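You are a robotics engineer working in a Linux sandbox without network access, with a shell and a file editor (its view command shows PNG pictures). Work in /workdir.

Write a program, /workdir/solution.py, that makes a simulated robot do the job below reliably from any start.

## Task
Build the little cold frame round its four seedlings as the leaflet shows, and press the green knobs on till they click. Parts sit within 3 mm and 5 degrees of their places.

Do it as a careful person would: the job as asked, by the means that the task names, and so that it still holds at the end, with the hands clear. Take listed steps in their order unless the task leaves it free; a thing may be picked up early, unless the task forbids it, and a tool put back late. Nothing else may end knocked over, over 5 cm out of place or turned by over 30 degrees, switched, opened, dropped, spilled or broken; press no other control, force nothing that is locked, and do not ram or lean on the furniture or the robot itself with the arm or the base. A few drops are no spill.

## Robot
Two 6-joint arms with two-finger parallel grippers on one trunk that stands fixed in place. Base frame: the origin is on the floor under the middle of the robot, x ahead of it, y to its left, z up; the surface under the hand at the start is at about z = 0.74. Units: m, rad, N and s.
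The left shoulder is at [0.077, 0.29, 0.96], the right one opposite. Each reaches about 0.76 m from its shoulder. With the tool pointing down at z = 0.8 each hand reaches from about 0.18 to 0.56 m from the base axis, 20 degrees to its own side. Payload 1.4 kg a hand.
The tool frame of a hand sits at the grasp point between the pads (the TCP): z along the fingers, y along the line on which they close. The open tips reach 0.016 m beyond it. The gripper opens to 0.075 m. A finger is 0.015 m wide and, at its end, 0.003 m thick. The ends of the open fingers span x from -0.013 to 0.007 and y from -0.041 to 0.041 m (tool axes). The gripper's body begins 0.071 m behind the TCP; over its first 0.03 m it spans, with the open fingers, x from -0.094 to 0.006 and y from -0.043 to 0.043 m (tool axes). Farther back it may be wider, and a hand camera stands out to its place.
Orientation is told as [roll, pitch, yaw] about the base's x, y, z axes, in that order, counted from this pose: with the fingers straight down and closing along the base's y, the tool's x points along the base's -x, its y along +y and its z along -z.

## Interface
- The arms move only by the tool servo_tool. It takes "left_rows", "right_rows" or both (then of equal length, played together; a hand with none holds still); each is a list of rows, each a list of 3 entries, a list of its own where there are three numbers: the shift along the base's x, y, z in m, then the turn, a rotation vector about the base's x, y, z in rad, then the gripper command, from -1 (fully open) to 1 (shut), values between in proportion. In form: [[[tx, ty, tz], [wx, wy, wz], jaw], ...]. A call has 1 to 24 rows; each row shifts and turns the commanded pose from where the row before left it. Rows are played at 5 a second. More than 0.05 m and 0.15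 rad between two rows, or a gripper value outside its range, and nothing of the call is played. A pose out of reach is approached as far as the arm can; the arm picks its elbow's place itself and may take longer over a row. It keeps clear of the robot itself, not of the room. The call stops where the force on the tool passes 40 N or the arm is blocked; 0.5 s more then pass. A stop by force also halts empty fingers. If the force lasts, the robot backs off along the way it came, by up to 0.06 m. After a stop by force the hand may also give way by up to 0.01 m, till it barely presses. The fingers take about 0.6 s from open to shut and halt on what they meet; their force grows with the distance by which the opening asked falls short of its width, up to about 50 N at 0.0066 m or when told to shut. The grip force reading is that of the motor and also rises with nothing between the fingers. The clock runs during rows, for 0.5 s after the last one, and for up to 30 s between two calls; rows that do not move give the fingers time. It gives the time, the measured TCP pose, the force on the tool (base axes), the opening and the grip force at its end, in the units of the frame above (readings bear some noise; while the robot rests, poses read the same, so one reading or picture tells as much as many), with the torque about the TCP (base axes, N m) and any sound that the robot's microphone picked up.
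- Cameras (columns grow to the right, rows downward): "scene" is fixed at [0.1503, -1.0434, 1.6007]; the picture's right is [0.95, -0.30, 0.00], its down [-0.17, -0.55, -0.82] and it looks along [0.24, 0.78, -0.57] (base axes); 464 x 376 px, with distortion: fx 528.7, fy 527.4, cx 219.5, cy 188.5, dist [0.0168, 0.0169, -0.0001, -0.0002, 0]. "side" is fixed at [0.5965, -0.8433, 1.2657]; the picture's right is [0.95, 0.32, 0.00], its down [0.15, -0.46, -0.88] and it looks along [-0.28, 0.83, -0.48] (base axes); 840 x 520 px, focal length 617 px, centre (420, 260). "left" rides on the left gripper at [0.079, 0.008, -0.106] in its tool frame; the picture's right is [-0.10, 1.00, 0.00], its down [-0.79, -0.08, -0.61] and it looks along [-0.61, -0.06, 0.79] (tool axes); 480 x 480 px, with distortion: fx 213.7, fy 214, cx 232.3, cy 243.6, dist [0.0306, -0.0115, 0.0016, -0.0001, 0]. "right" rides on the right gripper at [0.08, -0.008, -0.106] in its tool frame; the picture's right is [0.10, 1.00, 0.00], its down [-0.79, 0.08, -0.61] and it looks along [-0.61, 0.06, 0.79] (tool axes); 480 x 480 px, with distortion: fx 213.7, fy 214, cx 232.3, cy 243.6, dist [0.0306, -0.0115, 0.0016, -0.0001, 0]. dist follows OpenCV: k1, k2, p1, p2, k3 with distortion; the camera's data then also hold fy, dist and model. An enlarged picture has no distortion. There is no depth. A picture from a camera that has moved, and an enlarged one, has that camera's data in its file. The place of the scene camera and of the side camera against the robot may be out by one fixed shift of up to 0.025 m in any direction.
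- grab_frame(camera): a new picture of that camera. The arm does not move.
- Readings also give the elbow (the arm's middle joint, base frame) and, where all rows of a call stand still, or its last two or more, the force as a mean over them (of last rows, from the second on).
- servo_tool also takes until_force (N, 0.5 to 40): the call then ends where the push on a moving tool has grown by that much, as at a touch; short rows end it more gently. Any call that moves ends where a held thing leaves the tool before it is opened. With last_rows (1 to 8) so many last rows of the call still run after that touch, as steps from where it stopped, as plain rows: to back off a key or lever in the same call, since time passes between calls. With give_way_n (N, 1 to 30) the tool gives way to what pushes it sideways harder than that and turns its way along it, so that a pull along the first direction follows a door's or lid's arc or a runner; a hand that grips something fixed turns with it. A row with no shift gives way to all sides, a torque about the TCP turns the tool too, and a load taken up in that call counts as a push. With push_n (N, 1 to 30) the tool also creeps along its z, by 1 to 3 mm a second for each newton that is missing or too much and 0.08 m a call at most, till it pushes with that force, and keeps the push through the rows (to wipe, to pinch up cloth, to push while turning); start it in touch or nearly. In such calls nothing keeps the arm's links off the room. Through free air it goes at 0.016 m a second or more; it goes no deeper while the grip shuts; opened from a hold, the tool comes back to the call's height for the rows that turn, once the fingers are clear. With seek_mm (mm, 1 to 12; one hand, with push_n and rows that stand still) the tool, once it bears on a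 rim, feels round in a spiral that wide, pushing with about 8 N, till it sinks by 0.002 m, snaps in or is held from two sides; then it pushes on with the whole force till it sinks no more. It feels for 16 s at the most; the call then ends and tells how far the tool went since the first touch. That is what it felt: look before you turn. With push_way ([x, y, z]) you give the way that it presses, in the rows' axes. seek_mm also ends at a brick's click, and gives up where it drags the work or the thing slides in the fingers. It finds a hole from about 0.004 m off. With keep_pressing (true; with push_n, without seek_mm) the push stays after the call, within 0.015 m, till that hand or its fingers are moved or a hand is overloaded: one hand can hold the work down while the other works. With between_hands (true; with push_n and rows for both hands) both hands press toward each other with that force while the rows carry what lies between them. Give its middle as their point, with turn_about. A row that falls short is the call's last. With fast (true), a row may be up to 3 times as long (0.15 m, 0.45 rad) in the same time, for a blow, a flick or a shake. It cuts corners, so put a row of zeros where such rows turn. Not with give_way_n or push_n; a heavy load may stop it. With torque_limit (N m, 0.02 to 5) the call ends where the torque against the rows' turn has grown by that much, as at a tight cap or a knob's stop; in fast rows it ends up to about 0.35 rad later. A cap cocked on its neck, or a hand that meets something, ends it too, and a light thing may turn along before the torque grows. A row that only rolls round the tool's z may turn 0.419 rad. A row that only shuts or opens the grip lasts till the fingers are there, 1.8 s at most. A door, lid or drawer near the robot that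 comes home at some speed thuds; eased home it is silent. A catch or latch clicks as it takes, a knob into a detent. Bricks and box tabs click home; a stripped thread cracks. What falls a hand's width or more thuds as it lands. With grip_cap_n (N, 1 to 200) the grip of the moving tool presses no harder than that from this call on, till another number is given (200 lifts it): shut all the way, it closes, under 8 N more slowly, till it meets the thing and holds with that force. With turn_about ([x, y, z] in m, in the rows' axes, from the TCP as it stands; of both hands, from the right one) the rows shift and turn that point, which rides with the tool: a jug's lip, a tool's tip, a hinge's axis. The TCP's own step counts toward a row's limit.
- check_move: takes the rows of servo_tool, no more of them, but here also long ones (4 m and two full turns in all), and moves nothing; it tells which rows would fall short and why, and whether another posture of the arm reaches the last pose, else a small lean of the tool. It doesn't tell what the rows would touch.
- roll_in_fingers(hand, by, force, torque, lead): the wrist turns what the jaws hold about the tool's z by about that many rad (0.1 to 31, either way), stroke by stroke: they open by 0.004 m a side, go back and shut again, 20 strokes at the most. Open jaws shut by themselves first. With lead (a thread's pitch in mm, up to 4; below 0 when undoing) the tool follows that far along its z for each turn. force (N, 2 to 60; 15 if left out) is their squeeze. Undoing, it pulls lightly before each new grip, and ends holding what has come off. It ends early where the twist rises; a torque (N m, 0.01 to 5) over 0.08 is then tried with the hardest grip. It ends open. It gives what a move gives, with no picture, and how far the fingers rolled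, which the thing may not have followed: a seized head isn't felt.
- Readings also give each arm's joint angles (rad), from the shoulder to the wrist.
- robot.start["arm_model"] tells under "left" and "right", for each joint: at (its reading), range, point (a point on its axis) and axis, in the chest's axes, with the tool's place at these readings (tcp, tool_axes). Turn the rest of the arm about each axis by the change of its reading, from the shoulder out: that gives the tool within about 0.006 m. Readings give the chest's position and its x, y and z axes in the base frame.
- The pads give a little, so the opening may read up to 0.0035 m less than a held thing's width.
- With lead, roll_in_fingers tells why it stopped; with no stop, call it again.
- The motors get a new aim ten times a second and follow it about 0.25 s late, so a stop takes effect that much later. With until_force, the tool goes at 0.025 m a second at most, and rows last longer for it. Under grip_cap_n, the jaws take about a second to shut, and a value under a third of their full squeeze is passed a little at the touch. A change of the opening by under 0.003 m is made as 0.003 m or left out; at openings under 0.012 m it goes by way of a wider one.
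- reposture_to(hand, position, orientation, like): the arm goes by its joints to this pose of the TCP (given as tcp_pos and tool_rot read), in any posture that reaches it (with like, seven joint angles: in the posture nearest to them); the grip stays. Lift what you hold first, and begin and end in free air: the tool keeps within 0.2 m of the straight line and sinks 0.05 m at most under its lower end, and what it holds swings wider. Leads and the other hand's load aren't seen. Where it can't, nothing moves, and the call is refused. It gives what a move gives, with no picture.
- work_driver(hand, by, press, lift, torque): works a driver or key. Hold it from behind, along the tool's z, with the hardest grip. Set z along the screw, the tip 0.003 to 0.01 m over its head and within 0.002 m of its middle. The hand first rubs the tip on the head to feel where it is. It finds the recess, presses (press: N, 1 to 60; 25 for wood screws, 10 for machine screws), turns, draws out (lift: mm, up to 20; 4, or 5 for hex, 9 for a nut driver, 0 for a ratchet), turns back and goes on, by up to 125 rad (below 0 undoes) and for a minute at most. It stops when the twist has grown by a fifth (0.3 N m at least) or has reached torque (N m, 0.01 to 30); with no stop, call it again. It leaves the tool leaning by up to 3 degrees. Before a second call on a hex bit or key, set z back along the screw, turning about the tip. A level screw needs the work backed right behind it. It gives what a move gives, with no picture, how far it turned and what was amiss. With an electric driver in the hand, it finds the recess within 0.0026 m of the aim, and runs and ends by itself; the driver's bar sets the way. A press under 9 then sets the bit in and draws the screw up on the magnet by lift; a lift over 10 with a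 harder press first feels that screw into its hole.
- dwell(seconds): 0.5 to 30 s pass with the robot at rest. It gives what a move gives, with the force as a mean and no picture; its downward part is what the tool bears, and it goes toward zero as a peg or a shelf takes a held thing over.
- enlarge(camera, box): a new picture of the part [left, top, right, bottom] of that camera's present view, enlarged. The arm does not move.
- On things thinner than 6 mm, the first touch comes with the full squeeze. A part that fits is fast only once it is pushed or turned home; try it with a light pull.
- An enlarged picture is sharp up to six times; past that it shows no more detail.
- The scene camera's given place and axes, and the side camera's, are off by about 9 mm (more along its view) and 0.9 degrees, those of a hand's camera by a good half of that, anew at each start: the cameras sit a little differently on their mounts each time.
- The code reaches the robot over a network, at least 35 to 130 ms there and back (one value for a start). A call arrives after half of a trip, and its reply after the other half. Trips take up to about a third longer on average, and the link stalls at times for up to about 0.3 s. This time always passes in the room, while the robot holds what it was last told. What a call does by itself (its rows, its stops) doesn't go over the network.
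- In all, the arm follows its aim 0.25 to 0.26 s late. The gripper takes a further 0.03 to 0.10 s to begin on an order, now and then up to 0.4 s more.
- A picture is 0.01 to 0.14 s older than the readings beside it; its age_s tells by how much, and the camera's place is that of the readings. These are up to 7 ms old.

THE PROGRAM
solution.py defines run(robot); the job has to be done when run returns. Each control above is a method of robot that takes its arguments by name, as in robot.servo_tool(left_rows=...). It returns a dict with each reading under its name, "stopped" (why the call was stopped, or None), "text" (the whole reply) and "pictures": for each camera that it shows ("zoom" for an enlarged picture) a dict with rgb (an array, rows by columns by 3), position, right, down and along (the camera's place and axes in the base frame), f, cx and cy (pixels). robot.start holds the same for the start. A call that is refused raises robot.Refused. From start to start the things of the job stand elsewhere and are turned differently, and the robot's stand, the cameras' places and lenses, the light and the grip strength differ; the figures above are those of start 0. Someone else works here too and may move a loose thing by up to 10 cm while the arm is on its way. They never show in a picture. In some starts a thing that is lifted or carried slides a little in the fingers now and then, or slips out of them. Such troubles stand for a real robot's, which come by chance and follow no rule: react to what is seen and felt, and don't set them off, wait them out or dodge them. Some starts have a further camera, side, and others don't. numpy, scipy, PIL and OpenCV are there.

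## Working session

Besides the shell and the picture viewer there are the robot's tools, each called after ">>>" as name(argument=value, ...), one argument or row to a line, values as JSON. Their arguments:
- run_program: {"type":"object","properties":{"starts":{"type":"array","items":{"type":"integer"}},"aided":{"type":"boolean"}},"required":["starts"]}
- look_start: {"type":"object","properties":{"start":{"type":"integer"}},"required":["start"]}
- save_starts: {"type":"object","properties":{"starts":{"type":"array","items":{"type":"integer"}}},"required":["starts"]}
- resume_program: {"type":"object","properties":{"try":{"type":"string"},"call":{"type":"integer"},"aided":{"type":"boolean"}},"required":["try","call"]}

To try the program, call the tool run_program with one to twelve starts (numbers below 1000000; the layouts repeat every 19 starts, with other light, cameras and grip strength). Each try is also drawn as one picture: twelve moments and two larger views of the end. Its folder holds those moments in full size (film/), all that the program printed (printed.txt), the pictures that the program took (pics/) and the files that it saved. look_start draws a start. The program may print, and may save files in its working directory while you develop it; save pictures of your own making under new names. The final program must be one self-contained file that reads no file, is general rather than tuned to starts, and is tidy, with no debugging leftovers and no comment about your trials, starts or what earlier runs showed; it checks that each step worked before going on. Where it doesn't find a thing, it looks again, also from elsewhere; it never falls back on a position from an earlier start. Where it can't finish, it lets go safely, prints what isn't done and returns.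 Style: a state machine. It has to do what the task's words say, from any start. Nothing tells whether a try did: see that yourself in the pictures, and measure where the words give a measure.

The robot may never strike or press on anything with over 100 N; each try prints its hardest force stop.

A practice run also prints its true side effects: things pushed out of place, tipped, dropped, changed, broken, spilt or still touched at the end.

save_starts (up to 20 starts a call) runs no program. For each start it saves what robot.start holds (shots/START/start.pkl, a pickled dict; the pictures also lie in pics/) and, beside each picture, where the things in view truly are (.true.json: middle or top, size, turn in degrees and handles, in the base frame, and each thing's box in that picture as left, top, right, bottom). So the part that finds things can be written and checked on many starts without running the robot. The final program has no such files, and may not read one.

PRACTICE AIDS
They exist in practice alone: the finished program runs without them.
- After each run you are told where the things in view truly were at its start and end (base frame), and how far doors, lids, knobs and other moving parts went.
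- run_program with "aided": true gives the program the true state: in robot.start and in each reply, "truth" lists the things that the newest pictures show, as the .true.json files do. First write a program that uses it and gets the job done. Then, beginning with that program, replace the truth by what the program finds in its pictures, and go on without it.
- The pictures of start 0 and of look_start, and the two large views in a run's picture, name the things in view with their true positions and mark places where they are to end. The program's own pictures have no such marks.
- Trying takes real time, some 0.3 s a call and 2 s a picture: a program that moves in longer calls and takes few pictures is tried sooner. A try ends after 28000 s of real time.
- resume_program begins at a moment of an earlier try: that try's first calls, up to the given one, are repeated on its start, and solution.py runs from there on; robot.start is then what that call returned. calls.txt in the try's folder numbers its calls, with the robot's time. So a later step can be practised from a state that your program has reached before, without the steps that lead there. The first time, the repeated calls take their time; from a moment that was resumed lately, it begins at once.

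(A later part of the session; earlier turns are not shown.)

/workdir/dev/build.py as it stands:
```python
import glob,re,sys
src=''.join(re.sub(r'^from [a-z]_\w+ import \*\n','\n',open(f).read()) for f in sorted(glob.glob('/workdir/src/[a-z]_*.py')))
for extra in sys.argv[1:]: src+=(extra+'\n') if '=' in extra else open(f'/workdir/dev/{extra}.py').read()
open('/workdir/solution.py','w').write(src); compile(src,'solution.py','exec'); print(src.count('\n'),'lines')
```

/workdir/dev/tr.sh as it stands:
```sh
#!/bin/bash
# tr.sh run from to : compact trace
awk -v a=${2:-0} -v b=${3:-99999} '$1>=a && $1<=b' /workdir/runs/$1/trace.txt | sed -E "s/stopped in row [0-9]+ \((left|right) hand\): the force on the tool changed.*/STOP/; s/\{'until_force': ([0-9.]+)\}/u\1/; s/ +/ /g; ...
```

```bash
cd /workdir; cat src/f_plan.py; cat dev/suffix.py
```

```text
from e_bench import *

# ----------------------------------------------------------------------------
# How each kind of part is held, where it goes, and which grasp suits a move.
# ----------------------------------------------------------------------------

class Handling:
    """How a kind of part is held and put in; given in millimetres, degrees and newtons.

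    styles: (height on the part, offset along it, lean of the hand, depth toward the finger tips, cost).
    Each style is tried from a number of bearings. entry: how far above its seat the part first meets it.
    """

    def __init__(self, kind, width, styles, bearings, lift, hover=0, entry=0, home=3.5, squeeze=200, floor=-100, posts=()):
        height, along, tilt, depth, costs = np.array(styles, float).T
        grasps = shift(along * MM, 0, height * MM) @ turn('y', -tilt * DEG) @ DOWN @ shift(2 * MM, 0, -depth * MM)
        sunk = floor * MM - carry(grasps, FINGER.skin)[..., 2].min(1)
        grasps = shift(z=sunk.clip(0, None)) @ grasps
        around = [Thing(kind, shift(z=1.0))] + [Thing('post', shift(x * MM, 0, 1.0)) for x in posts]
        free = clearance([Thing('palm', shift(z=1.0) @ grasps, shape=PALM)], around) > 6 * MM
        free &= clearance([Thing('finger', shift(z=1.0) @ grasps, shape=FINGER)], around[1:]) > 3 * MM
        self.grasps = turn('z', np.arange(bearings) * 2 * np.pi / bearings) @ grasps[free, None]
        self.costs = (costs + (abs(tilt - 15) / 35) ** 2)[free, None]
        self.width, self.lift, self.hover, self.entry, self.home = np.array([width, lift, hover, entry, home]) * MM
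        self.squeeze = squeeze
        self.turns = range(0, bearings, max(1, round(SHAPES[kind].symmetry / (2 * np.pi) * bearings)))


def styles(heights, offsets, tilts, depths, price=0.0):
    """Every combination; the first height, offset and depth are the best ones."""
    return [(h, a, t, d, 0.3 * (h != heights[0]) + price * abs(a) + 1.0 * (d != depths[0]))
            for h, a, t, d in itertools.product(heights, offsets, tilts, depths)]


TILTS = (-15, 0, 10, 20, 30, 40, 50, 60)
HANDLING = {
    'base': Handling('base', 21, styles([-6], [-42, 42], TILTS, [13]), 2, lift=40, floor=-8),
    'pot': Handling('pot', 46, styles([42], [0], TILTS[1:], [2]) + [(43, -short, 64, 11, 1 + short / 3) for short in (0, 4, 7, 10)], 24,
                    lift=60, hover=80, entry=WELL_DEPTH, squeeze=10),
    'post': Handling('post', 22, styles([76, 58], [0], TILTS, [0]), 4, lift=55, hover=60, entry=TENON),
    'short pane': Handling('short pane', 4, styles([82, 64], [0, -20, 20, 35], TILTS, [0], 0.015), 2,
                           lift=35, hover=125, entry=POST_HEIGHT, posts=(-65, 65)),
    'long pane': Handling('long pane', 4, styles([82, 64], [0, -25, 25, -50, 50], TILTS, [0], 0.015), 2,
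                          lift=35, hover=125, entry=POST_HEIGHT, posts=(-95, 95)),
    'frame': Handling('frame', 26, styles([5], [0, -15], TILTS, [13], 0.03), 2, lift=40, hover=40, entry=PEG_TOP - POST_HEIGHT, floor=1.5),
    'knob': Handling('knob', 22, styles([16], [0], TILTS[1:], [6]), 24, lift=70, hover=35, entry=11.5, home=5.5, floor=5),
    'lid': Handling('lid', 20, styles([25], [0], TILTS[1:], [3]), 24, lift=55, hover=40, entry=5.7, home=2.5, floor=8)}
HANDLING['frame'].grasps = turn('z', 90 * DEG) @ HANDLING['frame'].grasps
FALLEN = {'pot': Handling('pot', 46, styles([42], [0], (55, 60, 83, 110, -83, -110), [4]), 24, lift=60),
          'post': Handling('post', 22, styles([58, 76], [0], (58, 66, 74, 90, 115, -90, -115), [9.5]), 4, lift=55),
          'knob': Handling('knob', 22, styles([16], [0], (50, 83, 110, -83, -110), [10.5]), 24, lift=70)}


def handling_at(kind, poses):
    return FALLEN[kind] if np.min(lean(poses)) > LYING else HANDLING[kind]


def seat_at(x, y, z, yaw=0):
    return shift(x * MM, y * MM, z * MM) @ turn('z', yaw * DEG)


# The leaflet's steps in their order, each with its seats on the base.
SEATS = {'pot': [seat_at(x, y, -WELL_DEPTH) for x, y in WELLS],
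         'post': [seat_at(x, y, 0, 180 + 90 * k) for k, (x, y) in enumerate(CORNERS)],
         'short pane': [seat_at(x, 0, 0, 90) for x in (-95, 95)],
         'long pane': [seat_at(0, y, 0) for y in (-65, 65)],
         'frame': [seat_at(0, 0, POST_HEIGHT)],
         'knob': [seat_at(x, y, POST_HEIGHT + FRAME_HEIGHT) for x, y in CORNERS],
         'lid': [seat_at(x, 0, POST_HEIGHT + LEDGE) for x in (-44.5, 44.5)]}


def rate(arm, tools, rise, opening, obstacles=None, care=1.0):
    """What it costs to bring the hand straight down to each of the tool poses; infinite where it can't be done."""
    heights = shift(z=np.array([0, rise / 2, rise + 0.005]))
    joints, slack = arm.posture(heights @ tools[..., None, :, :])
    slack = slack.min(-1)
    reached = (slack > 0.03 * care) & ((tools[..., 2, :3] @ HAND_CORNERS.T).min(-1) + tools[..., 2, 3] > TABLE)
    costs = np.where(reached, 0.08 / slack.clip(0.01, None), np.inf)
    if obstacles is not None and reached.any():
        parts = arm.parts(joints[reached].reshape(-1, 6), opening)
        fingers, rest = [clearance(group, obstacles).reshape(-1, 3).min(1) for group in (parts[:2], parts[2:3] + parts[4:])]
        tight = ramp(fingers, 8 * MM, 0) + 2 * ramp(rest, 25 * MM, 0)
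        costs[reached] += np.where((fingers > (3 * care - 2) * MM) & (rest > 5 * care * MM), tight, np.inf)
    return costs


class Seat(Node):
    """A place for a kind of part, on the table or in a holder.

    The part comes down from hover and first meets the holder at entry; both are heights above the seat.
    """

    def __init__(self, kind, offset, holder):
        super().__init__(offset, holder)
        handling, self.part = HANDLING[kind], None
        self.hover, self.entry = (handling.hover, handling.entry) if holder else (handling.lift, 0.0)
        if holder and holder.kind == 'pane rack':
            self.entry = (SLOT_TOP - SLOT_FLOOR) * MM


Move = collections.namedtuple('Move', 'arm thing grasp seat')
PICK_GAP, RELEASE_GAP = 8 * MM, 3 * MM
RELAY, OUT_OF_REACH = 9.0, 40.0
WALLS = ('pot', 'post', 'short pane', 'long pane', 'frame')


def standing(pose):
    """The pose without the little lean that a part has in its holder."""
    return upright(pose, pose[2, 3]) if lean(pose) < 8 * DEG else pose


def pairing_costs(picks, places):
    """For each part and seat the cost of the best grasp for both, or of a relay between two grasps."""
    direct = (picks[..., None, :, :, :] + places).min((-1, -2, -3))
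    apart = picks.min((-1, -2, -3)).clip(None, OUT_OF_REACH)[..., None] + places.min((-1, -2, -3)).clip(None, OUT_OF_REACH)
    return np.minimum(direct, apart + RELAY)


def cheapest_pairing(costs):
    """The least sum over the last two axes (parts and seats) when each part gets a seat of its own."""
    parts, seats = costs.shape[-2:]
    if parts > seats:
        return cheapest_pairing(np.swapaxes(costs, -1, -2))
    return np.min([costs[..., range(parts), order].sum(-1) for order in itertools.permutations(range(seats), parts)], axis=0)


class Planner(Bench):
    def __init__(self, robot):
        super().__init__(robot)
        self.seats, self.homes, self.failures, self.shifts = {}, {}, [], collections.Counter()

    def lay_out_seats(self):
        self.seats = {kind: [Seat(kind, offset, self.base) for offset in offsets] for kind, offsets in SEATS.items()}

    def free_seats(self, kind):
        return [seat for seat in self.seats[kind] if seat.part is None]

    def loose(self, *kinds):
        return [thing for kind in kinds for thing in self.all(kind) if all(seat.part is not thing for seat in self.seats[kind])]

    def fixtures(self, without):
        return [thing for thing in self.things if thing is not without] + [STAND]

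    def walls(self):
        return [Thing(kind, seat.pose) for kind in WALLS for seat in self.seats[kind]]

    def lift(self, thing):
        """How far the thing has to be raised to be free."""
        handling = HANDLING[thing.kind]
        return max(handling.lift, handling.hover * (thing.parent is self.base))

    def pick_costs(self, kind, poses, obstacles=None, lift=0.0):
        """Costs by arm, style and bearing, on the last three axes."""
        handling = handling_at(kind, poses)
        tools = poses[..., None, None, :, :] @ handling.grasps
        costs = [rate(arm, tools, max(lift, handling.lift), handling.width + 2 * PICK_GAP, obstacles) for arm in self.arms]
        return np.stack(costs, -3) + handling.costs

    def picks(self, thing):
        """The costs of picking the thing up now. An arm and a lean of the hand that have failed with it cost more."""
        costs = self.pick_costs(thing.kind, standing(thing.pose), self.fixtures(thing), self.lift(thing))
        tilts = lean(handling_at(thing.kind, thing.pose).grasps)
        for move in self.failures:
            costs[self.arms.index(move.arm)] += 1.5 * (move.thing is thing) * (abs(tilts - lean(move.grasp)) < 5 * DEG)
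        return costs

    def place_costs(self, handling, poses, hover, obstacles=None):
        """Costs by arm, style and bearing, with the part turned the best of the ways that look alike."""
        tools = poses[..., None, None, :, :] @ handling.grasps
        costs = np.stack([rate(arm, tools, hover, handling.width + 2 * RELEASE_GAP, obstacles) for arm in self.arms], -3)
        return np.min([np.roll(costs, k, -1) for k in handling.turns], axis=0)

    def seat_costs(self, handling, seats, obstacles=None):
        return self.place_costs(handling, np.array([seat.pose for seat in seats]), seats[0].hover, obstacles)

    def taken(self, seat, thing):
        return any(other is not thing and other.kind in SEATS and norm((other.pose - seat.pose)[:3, 3]) < 0.025 for other in self.things)

    def move_of(self, thing, seat, costs):
        arm, style, bearing = np.unravel_index(costs.argmin(), costs.shape)
        return Move(self.arms[arm], thing, handling_at(thing.kind, thing.pose).grasps[style, bearing], seat)

    def clear_stops(self, thing, poses, room):
        clear = self.on_table(poses) & (clearance([Thing(thing.kind, poses)], self.fixtures(thing), table=False) > room)
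        return [Seat(thing.kind, pose, None) for pose in poses[clear]]

    def stops(self, thing):
        """Places where the thing can be stood on its way."""
        holes = [(seat.offset, self.base) for seat in self.free_seats(thing.kind)]
        if thing.kind == 'post':
            holes += [(seat_at(0, y, BOARD), rack) for rack in self.all('post rack') for y in POST_HOLES]
            holes = [(offset @ turn('z', k * 90 * DEG), holder) for offset, holder in holes for k in range(4)]
        elif 'pane' in thing.kind:
            holes += [(seat_at(0, y, SLOT_FLOOR), rack) for rack in self.all('pane rack') for y in PANE_SLOTS]
        else:
            x, y, yaw = grid(np.arange(0.27, 0.6, 0.03), np.arange(-0.36, 0.45, 0.03), (0, np.pi / 2)[:1 + bool(thing.shape.symmetry)]).T
            return self.clear_stops(thing, shift(x, y, TABLE) @ turn('z', yaw), 0.03)
        stops = [Seat(thing.kind, offset, holder) for offset, holder in holes]
        return [stop for stop in stops if not self.taken(stop, thing)]

    def beds(self, thing):
        """Places near by where the fallen thing can be laid down, turned any way."""
        middle = thing.middle() + np.vstack([np.zeros(3), ring(0.06, 0, count=6), ring(0.12, 0, count=8), ring(0.2, 0, count=8)])
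        poses = shift(*middle.T)[:, None] @ turn('z', np.arange(8) * np.pi / 4) @ shift(*-middle[0]) @ thing.pose
        return self.clear_stops(thing, poses.reshape(-1, 4, 4), 0.03)

    def plan_relay(self, thing, stops, places, coming=()):
        """A move to one of the stops from which the thing gets on at these costs, also once the coming things stand in the way."""
        picks, handling = self.picks(thing), handling_at(thing.kind, thing.pose)
        if not stops or not np.isfinite(picks.min() + places.min()):
            return None
        poses, hover = np.array([stop.pose for stop in stops]), stops[0].hover

        def legs(chosen, obstacles):
            first = picks + self.place_costs(handling, poses[chosen], hover, obstacles)
            second = self.pick_costs(thing.kind, poses[chosen], obstacles and [*obstacles, *coming], hover) + places
            return first, first.min((1, 2, 3)) + second.min((1, 2, 3))

        guesses = legs(slice(None), None)[1]
        order = np.argsort(guesses)[:np.isfinite(guesses).sum()]
        for start in range(0, min(len(order), 80), 16):
            likely = order[start:start + 16]
            first, totals = legs(likely, self.fixtures(thing))
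            if np.isfinite(totals.min()):
                return self.move_of(thing, stops[likely[totals.argmin()]], first[totals.argmin()])
        return None

    def plan_parking(self, thing):
        """A move that stands the thing where it is easy to get at when its turn comes."""
        places = self.seat_costs(HANDLING[thing.kind], self.free_seats(thing.kind)).clip(None, RELAY).mean(0)
        return self.plan_relay(thing, self.stops(thing), places, [] if thing.kind in WALLS else self.walls())

    def plan_righting(self):
        """A move that stands a fallen part up, or else lays it down turned so that it can be stood up."""
        for thing in self.loose(*FALLEN):
            if thing.lies():
                places = self.seat_costs(FALLEN[thing.kind], self.stops(thing)).min(0)
                move = self.plan_parking(thing) or self.plan_relay(thing, self.beds(thing), places)
                if not move:
                    raise Trouble(f'no grasp gets the fallen {thing.kind} up')
                return move
        return None

    def plan_clearing(self):
        """A move that sets aside a knob or a lid that the walls would shut off."""
        for thing in self.loose('knob', 'lid'):
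            obstacles = [other for other in self.fixtures(thing) if other.kind not in WALLS] + self.walls()
            if self.free_seats('post') and not self.shifts[thing] and self.pick_costs(thing.kind, thing.pose, obstacles).min() > 2.2:
                move = self.plan_parking(thing)
                if move:
                    self.shifts[thing] += 1
                    return move
        return None

    def plan_press(self, seat):
        """A move that takes hold of a knob on its peg."""
        costs = self.picks(seat.part)
        if not np.isfinite(costs.min()):
            raise Trouble('no grasp reaches the loose knob')
        return self.move_of(seat.part, seat, costs)

    def plan_move(self, kind):
        """The move that leaves the rest of the step easiest: near parts and hard seats go first, relays before all."""
        things, seats = self.loose(kind), self.free_seats(kind)
        staying = [other for other in self.fixtures(None) if other not in things]
        later = pairing_costs(self.pick_costs(kind, np.array([standing(thing.pose) for thing in things]), staying),
                              self.seat_costs(HANDLING[kind], seats, staying))
        options = []
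        for (i, thing), (j, seat) in itertools.product(enumerate(things), enumerate(seats)):
            if not self.taken(seat, thing):
                rest = np.delete(np.delete(later, i, 0), j, 1)
                total = 0.7 * later[i, j] + (cheapest_pairing(rest) if rest.size else 0)
                options.append((total + 8 * thing.pose[0, 3] - 0.3 * later[:, j].min(), i, j))
        for _, i, j in sorted(options):
            places = self.seat_costs(HANDLING[kind], [seats[j]], self.fixtures(things[i]))[0]
            costs = self.picks(things[i]) + places
            if costs.min() < RELAY:
                return self.move_of(things[i], seats[j], costs)
            move = self.plan_relay(things[i], self.stops(things[i]), places)
            if move:
                return move
        raise Trouble(f'no grasp gets a {kind} to its place')

    def slides(self, thing):
        """Poses to which the base or the rack can be slid, not far from where it stood, and what each costs."""
        home = self.homes.setdefault(thing, thing.pose)
        places = np.vstack([[0, 0, 0], ring(0.015, 0, count=6), ring(0.03, 0), ring(0.043, 0)])
        poses = (shift(*places.T)[:, None] @ home @ turn('z', np.array([0, -9, 9, -17, 17, -25, 25]) * DEG)).reshape(-1, 4, 4)
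        poses = np.concatenate([thing.pose[None], poses])
        steps = step_between(thing.pose, poses)
        group = self.riders(thing)
        others = [other for other in self.things if other not in group]
        room = np.min([clearance([Thing(part.kind, stepped(thing.pose, share * steps) @ inverse(thing.pose) @ part.pose)
                                  for part in group], others, table=False) for share in (0.5, 1.0)], axis=0)
        costs = 2 + norm(steps[:, :3]) / 0.03 + norm(steps[:, 3:]) / 0.4 + 0.4 * (0.005 - room).clip(0, None) / MM
        costs += (0, 3, np.inf)[min(self.shifts[thing], 2)]
        costs[0] = 0
        return poses, costs

    def plan_slide(self, kind):
        """A move that slides the empty base or the pane rack, if that brings parts or seats into easy reach."""
        rack, = self.all('pane rack')
        base_is_empty = len(self.riders(self.base)) == 1
        if not base_is_empty and 'pane' not in kind:
            return None
        racks, efforts = self.slides(rack)
        bases, base_costs = self.slides(self.base) if base_is_empty else (self.base.pose[None], np.zeros(1))
        efforts = efforts + base_costs[:, None]
        for step in ('post', 'short pane', 'long pane', 'frame'):
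            things, seats = self.loose(step), self.free_seats(step)
            if things and seats:
                sources = [racks @ thing.offset if thing.parent is rack else thing.pose[None] for thing in things]
                picks = self.pick_costs(step, np.stack(np.broadcast_arrays(*sources), 1))
                places = self.place_costs(HANDLING[step], bases[:, None] @ [seat.offset for seat in seats], seats[0].hover)
                efforts = efforts + cheapest_pairing(np.array([pairing_costs(picks, place) for place in places]))
        to_base, to_rack = np.unravel_index(efforts.argmin(), efforts.shape)
        if base_is_empty and to_base:
            handles, goal = [self.base], bases[to_base] @ inverse(self.base.pose)
        elif 'pane' in kind and to_rack:
            handles, goal = self.riders(rack)[1:], racks[to_rack] @ inverse(rack.pose)
        else:
            return None
        costs = [self.pick_costs(handle.kind, standing(handle.pose), self.fixtures(handle))
                 + self.pick_costs(handle.kind, goal @ standing(handle.pose)) for handle in handles]
        best = int(np.argmin([cost.min() for cost in costs]))
        if not np.isfinite(costs[best].min()):
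            return None
        return self.move_of(handles[best], Node(goal @ standing(handles[best].pose)), costs[best])


# ---- development harness ----
import os, pickle, time, sys, builtins, traceback, json
np.set_printoptions(precision=2, suppress=True, linewidth=190)
DEV = dict(n=0, k=0, clock=0.0, out=None, fits=[], job=None)


def trace(*a):
    if DEV['out']:
        print('%4d %6.1f' % (DEV['n'], DEV['clock']), *a, file=DEV['out'], flush=True)


class Recorder:
    def __init__(self, robot):
        self.r, self.start, self.Refused = robot, robot.start, robot.Refused

    def __getattr__(self, name):
        def call(**kw):
            reply = getattr(self.r, name)(**kw)
            DEV['n'] += 1
            DEV['clock'] = reply.get('clock', DEV['clock'])
            if name != 'enlarge':
                h = 'left' if 'left_rows' in kw else 'right'
                odd = [l for l in reply['text'].split('\n') if not l.startswith(('left', 'right', 'chest', 'clock', 'truth', 'stopped', 'heard'))] + [(k, reply[k]) for k in reply if not k.startswith(('left', 'right', 'chest', 'clock', 'truth', 'stopped', 'text', 'pictures'))]
                opts = {k: v for k, v in kw.items() if not k.endswith('rows')}
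                if opts or reply['stopped'] or odd or DEV.get('all') or sys._getframe(3).f_code.co_name in ('grip', 'bear'):
                    trace('   ', h[0], len(kw.get(h + '_rows', [])), 'rows', opts, 'at', (np.array(reply[h + '_tcp_pos']) * 1000).round(1).tolist(), 'F', reply[h + '_wrist_force'],
                          'w %.1f' % (reply[h + '_width'] * 1000), 'g', reply[h + '_grasp_force'], (reply['stopped'] or '')[:75], odd or '')
            return reply
        return call


def overlay(view, things, others=(), scale=1):
    im = cv2.resize((view.rgb * (0.7 + 0.3 * view.clear[..., None])).astype(np.uint8), None, fx=scale, fy=scale, interpolation=cv2.INTER_CUBIC)
    for k, t in enumerate(things):
        e = visible_edges(t, view, [o for o in others if o.kind != t.kind or norm(o.pose[:3, 3] - t.pose[:3, 3]) > .012])
        if len(e):
            for p in view.project(carry(t.pose, e[:, :3]))[0]:
                cv2.circle(im, tuple(np.clip((p + .5) * scale * 8 - 4, -1e5, 1e5).astype(int)), 5, (255, 0, 255) if k == 0 else (0, 90, 255), -1, cv2.LINE_AA, 3)
    return im


class Saver(pickle.Pickler):
    def persistent_id(self, o):
        if isinstance(o, Recorder): return ('robot',)
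        if isinstance(o, Trouble): return ('trouble', str(o), getattr(o, 'thing', None))
        if isinstance(o, Shape):
            for k, s in [*SHAPES.items(), ('finger', FINGER), ('palm', PALM), ('unseen', UNSEEN.shape), ('stand', STAND.shape)]:
                if s is o: return ('shape', k)
        if isinstance(o, type) and o.__name__ in globals() and globals()[o.__name__] is o: return ('class', o.__name__)
        if isinstance(o, np.ndarray) and o.ndim == 2 and o.shape[1] == 6 and len(o) > 3000: return ('none',)
        if isinstance(o, np.ndarray) and o.ndim >= 2 and o.shape[:2] == (480, 480) and o.dtype == np.float32 and o.ndim == 3: return ('none',)


class Loader(pickle.Unpickler):
    robot = None
    def persistent_load(self, p):
        if p[0] == 'robot': return self.robot
        if p[0] == 'trouble': return Lost(p[2]) if p[2] else Trouble(p[1])
        if p[0] == 'shape': return {**SHAPES, 'finger': FINGER, 'palm': PALM, 'unseen': UNSEEN.shape, 'stand': STAND.shape}[p[1]]
        if p == ('class', 'Lost'): return lambda *a: Lost.__new__(Lost, *a)
        if p[0] == 'class': return globals()[p[1]]


def load(path, robot=None):
    l = Loader(open(path, 'rb')); l.robot = robot
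    return l.load()


def instrument():
    global fit
    plain = fit
    def logged(freedoms, things, views, others=(), **kw):
        who = sys._getframe(1).f_code.co_name
        k = 1
        while who in ('observe', 'match'): k += 1; who = sys._getframe(k).f_code.co_name
        quiet = who in ('sight_base', 'spot', 'sight_fingers', 'best_fit', 'seek', '<listcomp>')
        before = [n.offset for n in freedoms]
        if not quiet:
            DEV['k'] += 1
            with open('fits/%04d.pkl' % DEV['k'], 'wb') as f: Saver(f).dump((freedoms, things, views, list(others)))
        shares = plain(freedoms, things, views, others, **kw)
        if not quiet:
            moved = ['%s %.1f/%.1f' % (getattr(n, 'kind', 'hand')[:5], norm(untwist(inverse(b) @ n.offset)[:3]) * 1000, norm(untwist(inverse(b) @ n.offset)[3:]) / DEG) for n, b in zip(freedoms, before)]
            trace('  fit', DEV['k'], who, things[0].kind, shares, *moved)
            cv2.imwrite('fits/%04d.jpg' % DEV['k'], np.hstack([overlay(v, things, others) for v in views[:3]])[..., ::-1])
        return shares
    fit = logged
    global best_fit
    plain_best = best_fit
    def logged_best(node, starts, freedoms, things, views, others, *a):
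        k = 1
        while (who := sys._getframe(k).f_code.co_name) in ('observe', 'match'): k += 1
        before = inverse(views[0].pose) @ things[0].pose
        if who == 'examine':
            DEV['k'] += 1
            with open('fits/%04d.pkl' % DEV['k'], 'wb') as f: Saver(f).dump((freedoms, things, views, list(others)))
        shares = plain_best(node, starts, freedoms, things, views, others, *a)
        d = untwist(inverse(before) @ inverse(views[0].pose) @ things[0].pose)
        if who in ('examine', 'find_again') or norm(d[:3]) > .003 or norm(d[3:]) > .05:
            if who != 'examine': DEV['k'] += 1
            trace('  JUMP', DEV['k'], who, things[0].kind, shares, '%.1f/%.1f' % (norm(d[:3]) * 1000, norm(d[3:]) / DEG), things[0].pose[:3, 3] * 1000, things[0].pose[:3, 2])
            cv2.imwrite('fits/%04d.jpg' % DEV['k'], np.hstack([overlay(v, things, others) for v in views[:3]])[..., ::-1])
        return shares
    best_fit = logged_best
    def wrap(name):
        method = getattr(Job, name)
        def state(self):
            m = self.move
            trace('STATE', name, *([m.arm.name, m.thing.kind, m.thing.pose[:3, 3] * 1000, 'to', (m.seat.pose[:3, 3] * 1000).round(), 'tilt %.0f' % (180 - lean(m.grasp) / DEG)] if name == 'grasp' else []))
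            with open('snaps/%d.pkl' % DEV['n'], 'wb') as f: Saver(f).dump((name, DEV['n'], self))
            if name == 'choose' and self.seats and any(k in STOP_AFTER and not self.free_seats(k) for k in self.seats): return None
            try: return method(self)
            except Trouble as t:
                trace('TROUBLE', t); print(DEV['n'], name, 'trouble:', t); raise
        state.__name__ = name
        setattr(Job, name, state)
    for name in STATES:
        if hasattr(Job, name): wrap(name)
    def after(name, note):
        method = getattr(Job, name)
        def noted(self, *a, **k):
            r = method(self, *a, **k); note(self, r, *a); return r
        setattr(Job, name, noted)
    def note_measure(self, r, *a):
        t = self.move.thing; e = step_between(self.goal.pose, t.pose)
        trace('      off', e[:3] * 1000, e[3:] / DEG, 'miss %.1f' % (level_miss(t, self.goal.pose) * 1000))
    after('measure', note_measure)
    glide = Arm.glide
    def noted_glide(self, steps, **k):
        a = self.frames(self.joints)[3]; r = glide(self, steps, **k)
        with open('glides.txt', 'a') as f: print(DEV['n'], self.side, int(bool(r)), *np.round(np.array(steps)[-1] * 1000, 2), *np.round(step_between(a, self.frames(self.joints)[3]) * 1000, 2), file=f)
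        return r
    Arm.glide = noted_glide
    def note_cal(self, r, sightings, tips):
        trace('  calibrate', r.round(1), self.base.pose[:2, 3] * 1000)
        pickle.dump(([(a.name, q, s) for a, q, s in sightings], {a.name: t for a, t in tips.items()}, {a.name: a.given_mount for a in self.arms}), open('cal.pkl', 'wb'))
    after('calibrate', note_cal)
    after('spot', lambda self, r, kind, *a: trace('  spot', kind, [(t.pose[:2, 3] * 1000).round().tolist() for t in self.all(kind)]))


STATES = 'wake survey choose grasp slide carry insert press release verify recover relocate inspect give_up finish'.split()
STOP_AFTER, RESUME, AT = [], None, None


def run(robot):
    os.makedirs('fits', exist_ok=True); os.makedirs('snaps', exist_ok=True)
    DEV['out'] = open('trace.txt', 'w'); t0 = time.time()
    instrument()
    robot = Recorder(robot)
    if RESUME:
        name, DEV['n'], job = load(RESUME, robot)
        for arm in job.arms:
            errors, arm.errors = arm.errors, 0 * arm.errors
            arm.postures = arm.sample_postures(); arm.errors = errors
        for k, v in dict(origin=None, anchor=None, troubles=[], surveys=1, surveyed=True, unpressed=[], failures=[], shifts=collections.Counter(), grooves=collections.defaultdict(float), lost=[], table=None).items():
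            job.__dict__.setdefault(k, v)
        for a in job.arms: a.__dict__.setdefault('heard', '')
        if job.table is None and job.all('leaflet'): job.outline_table()
        job.wake = getattr(job, AT or name)
    else:
        job = Job(robot)
    DEV['job'] = job
    try:
        job.run()
    except Exception:
        traceback.print_exc(file=sys.stdout, limit=-4)
    print('done', {k: sum(s.part is not None for s in v) for k, v in job.seats.items()}, 'real %.0f cpu %.0f' % (time.time() - t0, time.process_time()))
```

```bash
cd /workdir; W=150 bash dev/tr.sh 021_start24 0 110 | cut -c1-170 | head -80; ls runs/021_start24/snaps
```

```text
0 STATE wake
6 l 1 rows {} at [377.7, 45.1, 1082.7] F [1.1, -0.1, 1.6] w 75.0 g 0.0 
10 calibrate [0.9 0.9]
20 calibrate [1.4 2.1 1.6 2.4 4. 6.2 1.8]
25 r 1 rows {} at [322.2, -80.7, 1085.7] F [0.8, 0.7, 1.2] w 75.0 g 0.1 
29 calibrate [1.4 2.1 1.6 2.4 4. 6.2 1.8 1. 1. ]
39 calibrate [1.4 2.1 1.6 2.4 4. 6.2 1.8 1.5 2.8 3.4 1.6 1.9 2.1 1.1]
40 STATE survey
58 fit 1 find_again base [0.61] base 0.9/0.2
58 fit 2 find_again base [0.62] base 1.0/0.5
58 fit 3 find_again base [0.26] base 16.1/0.6
58 fit 4 find_again base [0.24] base 12.7/0.3
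58 spot leaflet [[667.0, -65.0]]
58 spot frame [[305.0, 226.0]]
58 spot post rack [[528.0, -268.0]]
58 spot pane rack [[517.0, 236.0]]
58 spot lid [[424.0, -246.0], [297.0, -225.0]]
58 spot pot [[265.0, -122.0], [306.0, -465.0], [557.0, -80.0], [549.0, -484.0]]
58 spot knob [[247.0, -19.0], [293.0, -50.0], [445.0, 116.0], [595.0, -20.0]]
60 fit 5 check_rack post rack [0.77] post 10.1/0.3
60 fit 6 check_rack post rack [0.77] post 0.1/0.0
60 fit 7 check_rack post [0.82] post 0.6/0.7
60 fit 8 check_rack post [0.62] post 0.2/0.8
60 fit 9 check_rack post [0.9] post 0.1/0.9
60 fit 10 check_rack post [0.82] post 0.6/0.8
62 fit 11 check_rack pane rack [0.53] pane 17.7/0.6
62 fit 12 check_rack pane rack [0.54] pane 0.0/0.0
62 fit 13 check_rack short pane [0.55] short 0.2/1.6
62 fit 14 check_rack short pane [0.59] short 0.1/1.7
62 fit 15 check_rack long pane [0.64] long 0.5/1.9
62 fit 16 check_rack long pane [0.52] long 0.6/2.1
62 STATE choose
62 STATE grasp right knob [293.26 -49.52 740. ] to [ 420. -360. 740.] tilt 0
64 fit 17 sight knob [0.77] hand 2.7/0.5 knob 3.7/0.2
65 r 4 rows u12 at [304.2, -33.7, 764.9] F [-0.3, 1.7, 1.1] w 38.1 g 0.0 
66 r 1 rows u12 at [303.5, -34.1, 764.5] F [0.1, 0.7, -0.6] w 38.1 g 0.1 
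67 fit 18 sight knob [0.49] hand 2.1/0.4 knob 0.5/0.0
68 r 1 rows {'grip_cap_n': 200} at [303.4, -34.0, 764.4] F [-0.6, 0.1, 0.6] w 19.9 g 58.5 
69 r 3 rows {} at [303.1, -35.6, 831.0] F [0.0, -0.3, -0.8] w 0.0 g 44.6 stopped in row 3 (right hand): the held thing left the tool; the commanded 
69 STATE carry
69 TROUBLE the knob is not where it should be
69 STATE recover
70 r 1 rows {} at [303.2, -35.6, 830.7] F [0.8, -0.1, 0.5] w 38.1 g 0.2 
71 STATE choose
71 STATE survey
93 fit 19 find_again base [0.55] base 2.2/0.2
93 fit 20 find_again base [0.55] base 2.9/0.3
93 fit 21 find_again base [0.23] base 15.1/0.3
93 fit 22 find_again base [0.21] base 13.1/0.0
93 fit 23 find_again post rack [0.48] post 10.0/0.8
93 fit 24 find_again post rack [0.48] post 1.9/1.8
93 fit 25 find_again post rack [0.4] post 7.6/1.8
93 fit 26 find_again post rack [0.2] post 12.9/4.7
93 fit 27 find_again pane rack [0.46] pane 18.3/0.9
93 fit 28 find_again pane rack [0.47] pane 2.9/0.9
93 fit 29 find_again pane rack [0.21] pane 12.9/0.1
93 fit 30 find_again pane rack [0.19] pane 14.6/0.9
93 spot knob [[247.0, -19.0], [445.0, 116.0], [595.0, -20.0], [286.0, -88.0]]
95 fit 31 check_rack post rack [0.8] post 10.5/0.7
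95 fit 32 check_rack post rack [0.81] post 0.0/0.0
95 fit 33 check_rack post [0.91] post 0.4/0.2
95 fit 34 check_rack post [0.92] post 0.2/0.2
95 fit 35 check_rack post [0.84] post 0.3/0.5
95 fit 36 check_rack post [0.92] post 0.8/0.1
97 fit 37 check_rack pane rack [0.52] pane 16.3/0.9
97 fit 38 check_rack pane rack [0.52] pane 0.1/0.0
97 fit 39 check_rack short pane [0.55] short 0.3/0.2
97 fit 40 check_rack short pane [0.6] short 0.3/0.1
97 fit 41 check_rack long pane [0.62] long 0.1/0.3
97 fit 42 check_rack long pane [0.56] long 0.2/0.4
97 STATE choose
97 STATE grasp left knob [445.37 116.32 740. ] to [420. 420. 740.] tilt 30
99 fit 43 sight knob [0.44] hand 2.3/0.4 knob 1.9/0.2
100 l 4 rows u12 at [464.5, 102.7, 778.3] F [0.7, 0.1, 0.2] w 38.1 g 0.1 
101 l 1 rows u12 at [464.8, 104.2, 774.9] F [-1.5, 1.0, 0.9] w 38.1 g 0.1 
102 l 1 rows u12 at [465.8, 104.6, 775.2] F [-0.7, -1.2, 1.3] w 38.1 g 0.0 
103 l 1 rows u12 at [466.3, 103.9, 774.5] F [-1.2, 0.4, 1.0] w 38.1 g 0.0 
104 fit 44 sight knob [0.5] hand 2.1/0.5 knob 1.0/0.0
105 l 1 rows u12 at [465.0, 104.9, 773.6] F [0.2, -0.5, 0.7] w 38.1 g 0.0 
106 l 1 rows u12 at [462.8, 105.1, 772.2] F [1.1, 0.1, -0.1] w 38.1 g 0.1 
1004.pkl
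1006.pkl
1038.pkl
1050.pkl
1052.pkl
1085.pkl
1090.pkl
1092.pkl
111.pkl
1125.pkl
113.pkl
1130.pkl
1132.pkl
1165.pkl
1170.pkl
1172.pkl
118.pkl
120.pkl
121.pkl
138.pkl
140.pkl
145.pkl
147.pkl
148.pkl
161.pkl
164.pkl
174.pkl
176.pkl
178.pkl
183.pkl
185.pkl
215.pkl
220.pkl
222.pkl
256.pkl
265.pkl
268.pkl
291.pkl
293.pkl
295.pkl
300.pkl
302.pkl
336.pkl
345.pkl
349.pkl
360.pkl
362.pkl
364.pkl
376.pkl
379.pkl
391.pkl
393.pkl
395.pkl
40.pkl
409.pkl
413.pkl
449.pkl
451.pkl
453.pkl
469.pkl
472.pkl
487.pkl
489.pkl
491.pkl
500.pkl
503.pkl
526.pkl
528.pkl
530.pkl
543.pkl
547.pkl
561.pkl
563.pkl
565.pkl
578.pkl
581.pkl
62.pkl
69.pkl
71.pkl
916.pkl
917.pkl
920.pkl
956.pkl
958.pkl
963.pkl
965.pkl
97.pkl
999.pkl
```

```bash
cd /workdir; cat src/d_arm.py
```

```text
from c_vision import *

# ----------------------------------------------------------------------------
# The arms: kinematics, solids and motion.
# ----------------------------------------------------------------------------

UPPER_ARM, FOREARM, WRIST, ELBOW_BEND = 0.264, 0.2522, 0.0739, 0.2402
FINGER_TIP = shift(0.044, 0, 0.1664)
LOWER = np.array([-2.583, -1.536, 0.035, -1.536, 0.035, -2.059])
UPPER = np.array([3.019, 2.059, 3.054, 1.536, 3.107, 2.059])
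DOWN = turn('y', np.pi)
SHOULDER = shift(z=0.96)
OPEN = 0.075
STIFFNESS = np.array([300, 330, 400, 23, 23, 15])

FINGER_SECTIONS = [((-8, 7), 3, 16), ((-23, 8), 5, -2), ((-40, 10), 8, -20), ((-58, 11), 14, -35),
                   ((-92, 13), 18, -49), ((-92, 13), 18, -62)]
FINGER = Shape([np.vstack([grid(x, (0, y), [z]) for x, y, z in pair]) for pair in zip(FINGER_SECTIONS, FINGER_SECTIONS[1:])], spacing=7)
FINGER_EDGES = Shape([block(1, 1, (-61, -60))],
                     [line((5.95, 2.88, 13), (5.9, 5.6, -2), ANY, 1), line((3, 0, 14.2), (-4, 0, 14.2), ANY, 1),
                      line((-7.14, 0, 12), (-17.8, 0, 0), ANY, 1), line((4.55, 1.2, 16), (4.55, 1.9, 16), ANY, 0.15)])
PALM = Shape([block((-94, 12), 48, (-95, -53)), drum((-190, 31), (-95, 31), x=-44), block((-14, 70), 12, (-112, -100)),
              carry(shift(79, 0, -106) @ turn('y', -0.66), block(12, 20, 12))], spacing=14)
HAND_CORNERS = np.vstack(FINGER.solids + PALM.solids)
HAND_CORNERS = HAND_CORNERS[ConvexHull(HAND_CORNERS).vertices]
LINKS = [Shape([block(40, 40, (-40, 300))], spacing=40), Shape([block(42, 36, (-30, 280))], spacing=25),
         Shape([block((-92, 36), 36, (-30, 108))], spacing=20)]


def chain(side, joints):
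    """Poses of the upper arm, the forearm, the wrist and the tool. The side is 1 on the right and -1 on the left."""
    q = np.moveaxis(joints, -1, 0)
    upper = shift(0.06, -0.3 * side) @ SHOULDER @ turn('z', side * q[0]) @ shift(0.02) @ turn('y', q[1])
    fore = upper @ shift(z=UPPER_ARM) @ turn('y', q[2] - ELBOW_BEND)
    wrist = fore @ shift(z=FOREARM) @ turn('y', q[3] + ELBOW_BEND)
    return upper, fore, wrist, wrist @ shift(z=WRIST) @ turn('x', side * (q[4] - np.pi / 2)) @ turn('z', side * q[5]) @ FINGER_TIP


def solve(side, tool):
    """Joint angles for a pose of the tool, and by how much the arm could stretch farther."""
    hand = inverse(shift(0.06, -0.3 * side) @ SHOULDER) @ tool @ inverse(FINGER_TIP)
    swing = np.arctan2(hand[..., 1, 3], hand[..., 0, 3])
    hand = turn('z', -swing) @ hand
    sway, pitch = -np.arcsin(hand[..., 1, 2].clip(-1, 1)), np.arctan2(hand[..., 0, 2], hand[..., 2, 2]) % (2 * np.pi)
    roll = heading(turn('x', -sway) @ turn('y', -pitch) @ hand)
    out, up = hand[..., 0, 3] - 0.02 - WRIST * np.sin(pitch), hand[..., 2, 3] - WRIST * np.cos(pitch)
    span = np.hypot(out, up)
    elbow = np.arccos(((span ** 2 - UPPER_ARM ** 2 - FOREARM ** 2) / (2 * UPPER_ARM * FOREARM)).clip(-1, 1))
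    lift = np.arctan2(out, up) - np.arctan2(FOREARM * np.sin(elbow), UPPER_ARM + FOREARM * np.cos(elbow))
    joints = [side * swing, lift, elbow + ELBOW_BEND, pitch - lift - elbow - ELBOW_BEND, side * sway + np.pi / 2, side * roll]
    return np.stack(joints, -1), UPPER_ARM + FOREARM - span


def hand_pose(point, bearing, tilt):
    """The tool at the point, leaning from the vertical so that the fingers point toward the bearing."""
    return shift(*np.moveaxis(np.asarray(point), -1, 0)) @ turn('z', bearing) @ turn('y', -tilt) @ DOWN


def finger_poses(opening):
    return shift(y=opening / 2), shift(y=-opening / 2) @ np.diag([1.0, -1.0, 1.0, 1.0])


STAND = Thing('stand', np.eye(4), shape=Shape([block((-170, 167), 440, (810, 862)), block((-75, 0), 40, (860, 1600)),
                                               block((10, 110), (250, 350), (860, 1000)),
                                               block((10, 110), (-350, -250), (860, 1000))], spacing=200))

# What the readings leave out: joint offsets, the joints' give under the hand's weight, the seat of the
# camera, and the seat of the arm.
OFFSETS, GIVE, CAMERA_SEAT, ARM_SEAT = slice(0, 6), slice(6, 10), slice(10, 16), slice(16, 21)
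ERROR_SIZES = np.array([0.02, 0.02, 0.02, 0.035, 0.025, 0.035] + [0.02] * 4 + [0.004, 0.004, 0.009] + [0.008] * 3
                       + [0.005, 0.003, 0.01, 0.01, 0.01])


def levers(side, joints):
    """How far the hand's weight hangs out from each of the four joints that bear it."""
    upper, fore, wrist, tool = chain(side, joints)
    weight = (tool @ shift(-0.04, 0, -0.1))[..., :3, 3]
    pivots = [(upper, 1), (fore, 1), (wrist, 1), (wrist @ shift(z=WRIST), 0)]
    return np.stack([np.cross(pose[..., :3, axis], weight - pose[..., :3, 3])[..., 2] * (-1 if axis else -side)
                     for pose, axis in pivots], -1)


class Arm:
    """One arm. Joints and poses are the true ones, as far as the calibration knows, unless named as read.

    The hand is a node at the tool, made anew after each move; views and the held thing ride on it.
    """

    def __init__(self, robot, name):
        self.robot, self.name, self.side = robot, name, 1 if name == 'right' else -1
        self.reading, self.errors = robot.start, np.zeros(len(ERROR_SIZES))
        self.lens = {key: robot.start['pictures'][name][key] for key in ('f', 'cx', 'cy')}
        self.size = robot.start['pictures'][name]['rgb'].shape[0]
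        self.given_mount = inverse(chain(self.side, self.read_joints())[3]) @ camera_pose(robot.start['pictures'][name])
        self.opening, self.table_colour, self.held, self.heard = self.read('width'), None, None, ''
        self.postures = self.sample_postures()
        self.renew_hand()

    def read(self, key):
        return self.reading[f'{self.name}_{key}']

    def read_joints(self):
        return np.delete(self.read('joint angles'), 2)

    def bend(self, joints, errors):
        sag = levers(self.side, joints) * errors[GIVE]
        return errors[OFFSETS] + np.insert(sag, [0, 4], 0, axis=-1)

    @staticmethod
    def seat(errors):
        return SHOULDER @ twist([*errors[ARM_SEAT], 0]) @ inverse(SHOULDER)

    def tool_at(self, read_joints, errors):
        return self.seat(errors) @ chain(self.side, read_joints + self.bend(read_joints, errors))[3]

    def mount_at(self, errors):
        return self.given_mount @ twist(errors[CAMERA_SEAT])

    @property
    def joints(self):
        return self.read_joints() + self.bend(self.read_joints(), self.errors)

    @property
    def mount(self):
        return self.mount_at(self.errors)

    def renew_hand(self):
        self.hand = Node(self.frames(self.joints)[3])
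        if self.held:
            self.held.parent = self.hand

    def frames(self, joints):
        return [self.seat(self.errors) @ pose for pose in chain(self.side, joints)]

    def as_read(self, joints):
        return joints - self.bend(joints - self.errors[OFFSETS], self.errors)

    def slack(self, joints):
        """The least angle left to a joint's stop or to the stretched elbow."""
        aim = self.as_read(joints)
        return np.minimum(np.minimum(aim - LOWER, UPPER - aim).min(-1), (aim[..., 2] - ELBOW_BEND) / 2 - 0.05)

    def posture(self, tool):
        """Joints for a pose of the tool, and their slack, which is below 0 where the pose is out of reach."""
        joints, spare = solve(self.side, inverse(self.seat(self.errors)) @ tool)
        return joints, np.where(spare > 0, self.slack(joints), spare - 0.1)

    def sample_postures(self):
        """A stock of postures over the table to choose viewpoints from."""
        draw = np.random.default_rng(0).uniform((-1.2, 0.18, 0.83, -2.1, -0.3, -0.6), (1.4, 0.6, 1.16, 2.1, 0.9, 0.6), (40000, 6))
        swing, radius, height, bearing, tilt, sway = draw.T
        swing = swing * self.side
        points = np.stack([0.06 + radius * np.cos(swing), radius * np.sin(swing) - 0.3 * self.side, height], 1)
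        joints, slack = self.posture(hand_pose(points, swing + bearing, tilt) @ turn('x', sway))
        return joints[(slack > 0.12) & (points[:, 0] > 0.22) & (abs(points[:, 1]) < 0.5)]

    def cameras(self, postures):
        return self.frames(postures)[3] @ self.mount

    def in_sight(self, postures, points):
        """For each posture and point: whether the camera has it clear of the fingers, and how far away it is."""
        cameras = self.cameras(postures)
        pixels = project(self.lens, cameras, points)[0] / self.size
        limit = np.clip(0.42 + 0.9 * (abs(pixels[..., 0] - 0.5) - 0.15), 0.42, 0.6)
        shown = (abs(pixels[..., 0] - 0.5) < 0.46) & (pixels[..., 1] > 0.04) & (pixels[..., 1] < limit)
        return shown, norm(points - cameras[:, None, :3, 3])

    def parts(self, joints=None, opening=None):
        """The fingers, the palm and the links, as things."""
        *links, tool = self.frames(self.joints if joints is None else joints)
        fingers = finger_poses(max(self.read('width'), self.opening) if opening is None else opening)
        return ([Thing('finger', tool @ pose, shape=FINGER) for pose in fingers] + [Thing('palm', tool, shape=PALM)]
                + [Thing('link', pose, shape=shape) for pose, shape in zip(links, LINKS)])

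    def servo(self, rows, **options):
        try:
            self.reading = self.robot.servo_tool(**{f'{self.name}_rows': rows}, **options)
        except self.robot.Refused as refusal:
            return str(refusal)
        self.heard += str(self.reading.get('heard') or '')
        self.renew_hand()
        return self.reading['stopped']

    def play(self, steps, speed=1.0, **options):
        """Plays steps of the commanded pose. Tells why the arm stopped, if it did."""
        jaw = float(np.clip(1 - 2 * self.opening / OPEN, -1, 1))
        rows = []
        for step in steps:
            count = int(max(norm(step[:3]) / 0.049, norm(step[3:]) / 0.147) / speed) + 1
            rows += [[(step[:3] / count).tolist(), (step[3:] / count).tolist(), jaw]] * count
        for first in range(0, len(rows), 24):
            stop = self.servo(rows[first:first + 24], **options)
            if stop:
                return stop
        return None

    def steps_through(self, postures):
        poses = chain(self.side, self.as_read(np.vstack([self.joints, postures])))[3]
        return step_between(poses[:-1], poses[1:])

    def swing(self, legs):
        """Straight moves of the joints from posture to posture, with a short rest between them."""
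        stations, postures = [self.joints, *legs], []
        for start, end in zip(stations, stations[1:]):
            path = np.linspace(start, end, 200)
            steps = self.steps_through(path)[1:]
            rows = np.cumsum(np.maximum(norm(steps[:, :3]) / 0.044, norm(steps[:, 3:]) / 0.132))
            cuts = np.searchsorted(rows, np.linspace(0, rows[-1], int(rows[-1]) + 2)[1:-1])
            postures += [*path[cuts + 1], end, end]
        return self.play(self.steps_through(postures[:-1]))

    def glide(self, steps, **options):
        """Straight moves of the hand; each step counts from where it is now."""
        return self.play(self.steps_through(self.posture(stepped(self.frames(self.joints)[3], steps))[0]), 0.6, **options)

    def bring(self, tool, **options):
        """Takes the hand to a pose near by, sideways before downward, and nudges it till the readings show it there."""
        step = step_between(self.hand.pose, tool)
        goal = stepped(self.frames(self.joints)[3], step)
        stop = self.glide([step * (1, 1, 0, 1, 1, 1), step] if step[2] < -0.01 else [step], **options)
        for _ in range(3):
            step = step_between(self.hand.pose, goal)
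            if stop or norm(step * (1, 1, 0.3, 0.06, 0.06, 0.06)) < 0.7 * MM:
                break
            stop = self.glide([step * (0.7, 0.7, 0.4, 0.7, 0.7, 0.7)], **options)
        return stop

    def rise(self, height, **options):
        return self.glide([[0, 0, height, 0, 0, 0]], **options)

    def load(self):
        return self.read('wrist_force')[2]

    def bear(self, force, anchor):
        """Presses straight down with about this force and keeps the hand over the anchor pose.

        Each joint is led by as much as it will give; else the soft wrist would swerve and drag the work along.
        """
        tool = self.frames(self.joints)[3]
        lifts = (self.frames(self.joints + 1e-4 * np.eye(6))[3][:, 2, 3] - tool[2, 3]) / 1e-4
        lead = np.clip(self.load() - force, -6, 12) * lifts / STIFFNESS
        over = stepped(tool, step_between(tool, anchor) * (0.6, 0.6, 0, 0.6, 0.6, 0.6))
        return self.play([*self.steps_through([self.posture(over)[0] + lead]), *np.zeros((2, 6))], 0.15)

    def snap(self, points, margin):
        """A picture without distortion from the hand's camera, enlarged to the points and a margin in pixels."""
        low, high = np.zeros(2), np.full(2, float(self.size))
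        if points is not None:
            pixels = project(self.lens, self.hand.pose @ self.mount, points)[0].clip(0, self.size)
            half = np.clip(np.ptp(pixels, axis=0).max() / 2 + margin, 50, self.size / 2)
            middle = np.clip((pixels.min(0) + pixels.max(0)) / 2, half, self.size - half)
            low, high = middle - half, middle + half
        return self.robot.enlarge(camera=self.name, box=[int(v) for v in (*low, *high)])['pictures']['zoom']

    def grip(self, opening, **options):
        self.opening = opening
        self.play(np.zeros((1, 6)), **options)

    def room(self, joints, obstacles, table=True):
        """How far the hand, the wrist, the forearm and the held thing keep from the obstacles."""
        parts = self.parts(joints)
        if self.held:
            parts.append(Thing(self.held.kind, parts[2].pose @ self.held.offset))
        return clearance(parts[:3] + parts[4:], obstacles, table)

    def route(self, goal, obstacles, margin=0.015):
        """The shortest chain of straight joint moves to the goal that keeps clear, or None."""
        ends, weights = np.stack([self.joints, goal]), np.array([3, 3, 2, 1.3, 1, 0.7])
        tight = self.room(ends, obstacles)

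        def clear(path):
            away = norm(self.frames(path)[3][:, None, :3, 3] - self.frames(ends)[3][:, :3, 3])
            needed = np.minimum((tight - 0.002 + 0.15 * away).min(1), margin)
            level = self.held is None or lean(self.frames(path)[3] @ self.held.offset) < max(25 * DEG, lean(self.held.pose) + 0.1)
            return (self.room(path, obstacles) >= needed) & level

        def passable(start, end):
            count = int(norm((end - start) * weights) / 0.1) + 3
            path = np.linspace(start, end, count)
            return all(clear(path[k::4]).all() for k in (2, 0, 1, 3) if k < count)

        if passable(*ends):
            return [goal]
        random = np.random.default_rng(0)
        for scatter in (0.06, 0.15, 0.3):
            blend = random.uniform(-0.3, 1.3, (150, 1)).clip(0, 1)
            nodes = ends[0] + blend * (ends[1] - ends[0]) + random.normal(0, scatter, (150, 6)) / weights * 2
            nodes[:, 1:3] -= random.uniform(0, 0.25 + scatter, (150, 2)) * (1, 0.5)
            nodes = nodes[self.slack(nodes) > 0.02]
            nodes = np.vstack([ends, nodes[clear(nodes)][:60]])
            lengths, checked = norm((nodes[:, None] - nodes) * weights) + 0.5, {(0, 1): False}
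            lengths[0, 1] = np.inf
            while len(checked) < 150:
                before = dijkstra(lengths, indices=0, return_predecessors=True)[1]
                order = [1]
                while order[0] > 0:
                    order.insert(0, before[order[0]])
                if order[0] < 0:
                    break
                for leg in zip(order, order[1:]):
                    if leg not in checked:
                        checked[leg] = passable(*nodes[list(leg)])
                    if not checked[leg]:
                        lengths[leg] = np.inf
                        break
                else:
                    return list(nodes[order[1:]])
        return None
```

```bash
cd /workdir/dev; python build.py suffix "STOP_AFTER=['pot']" "RESUME='/workdir/runs/021_start24/snaps/69.pkl'"
```

```text
2204 lines
```

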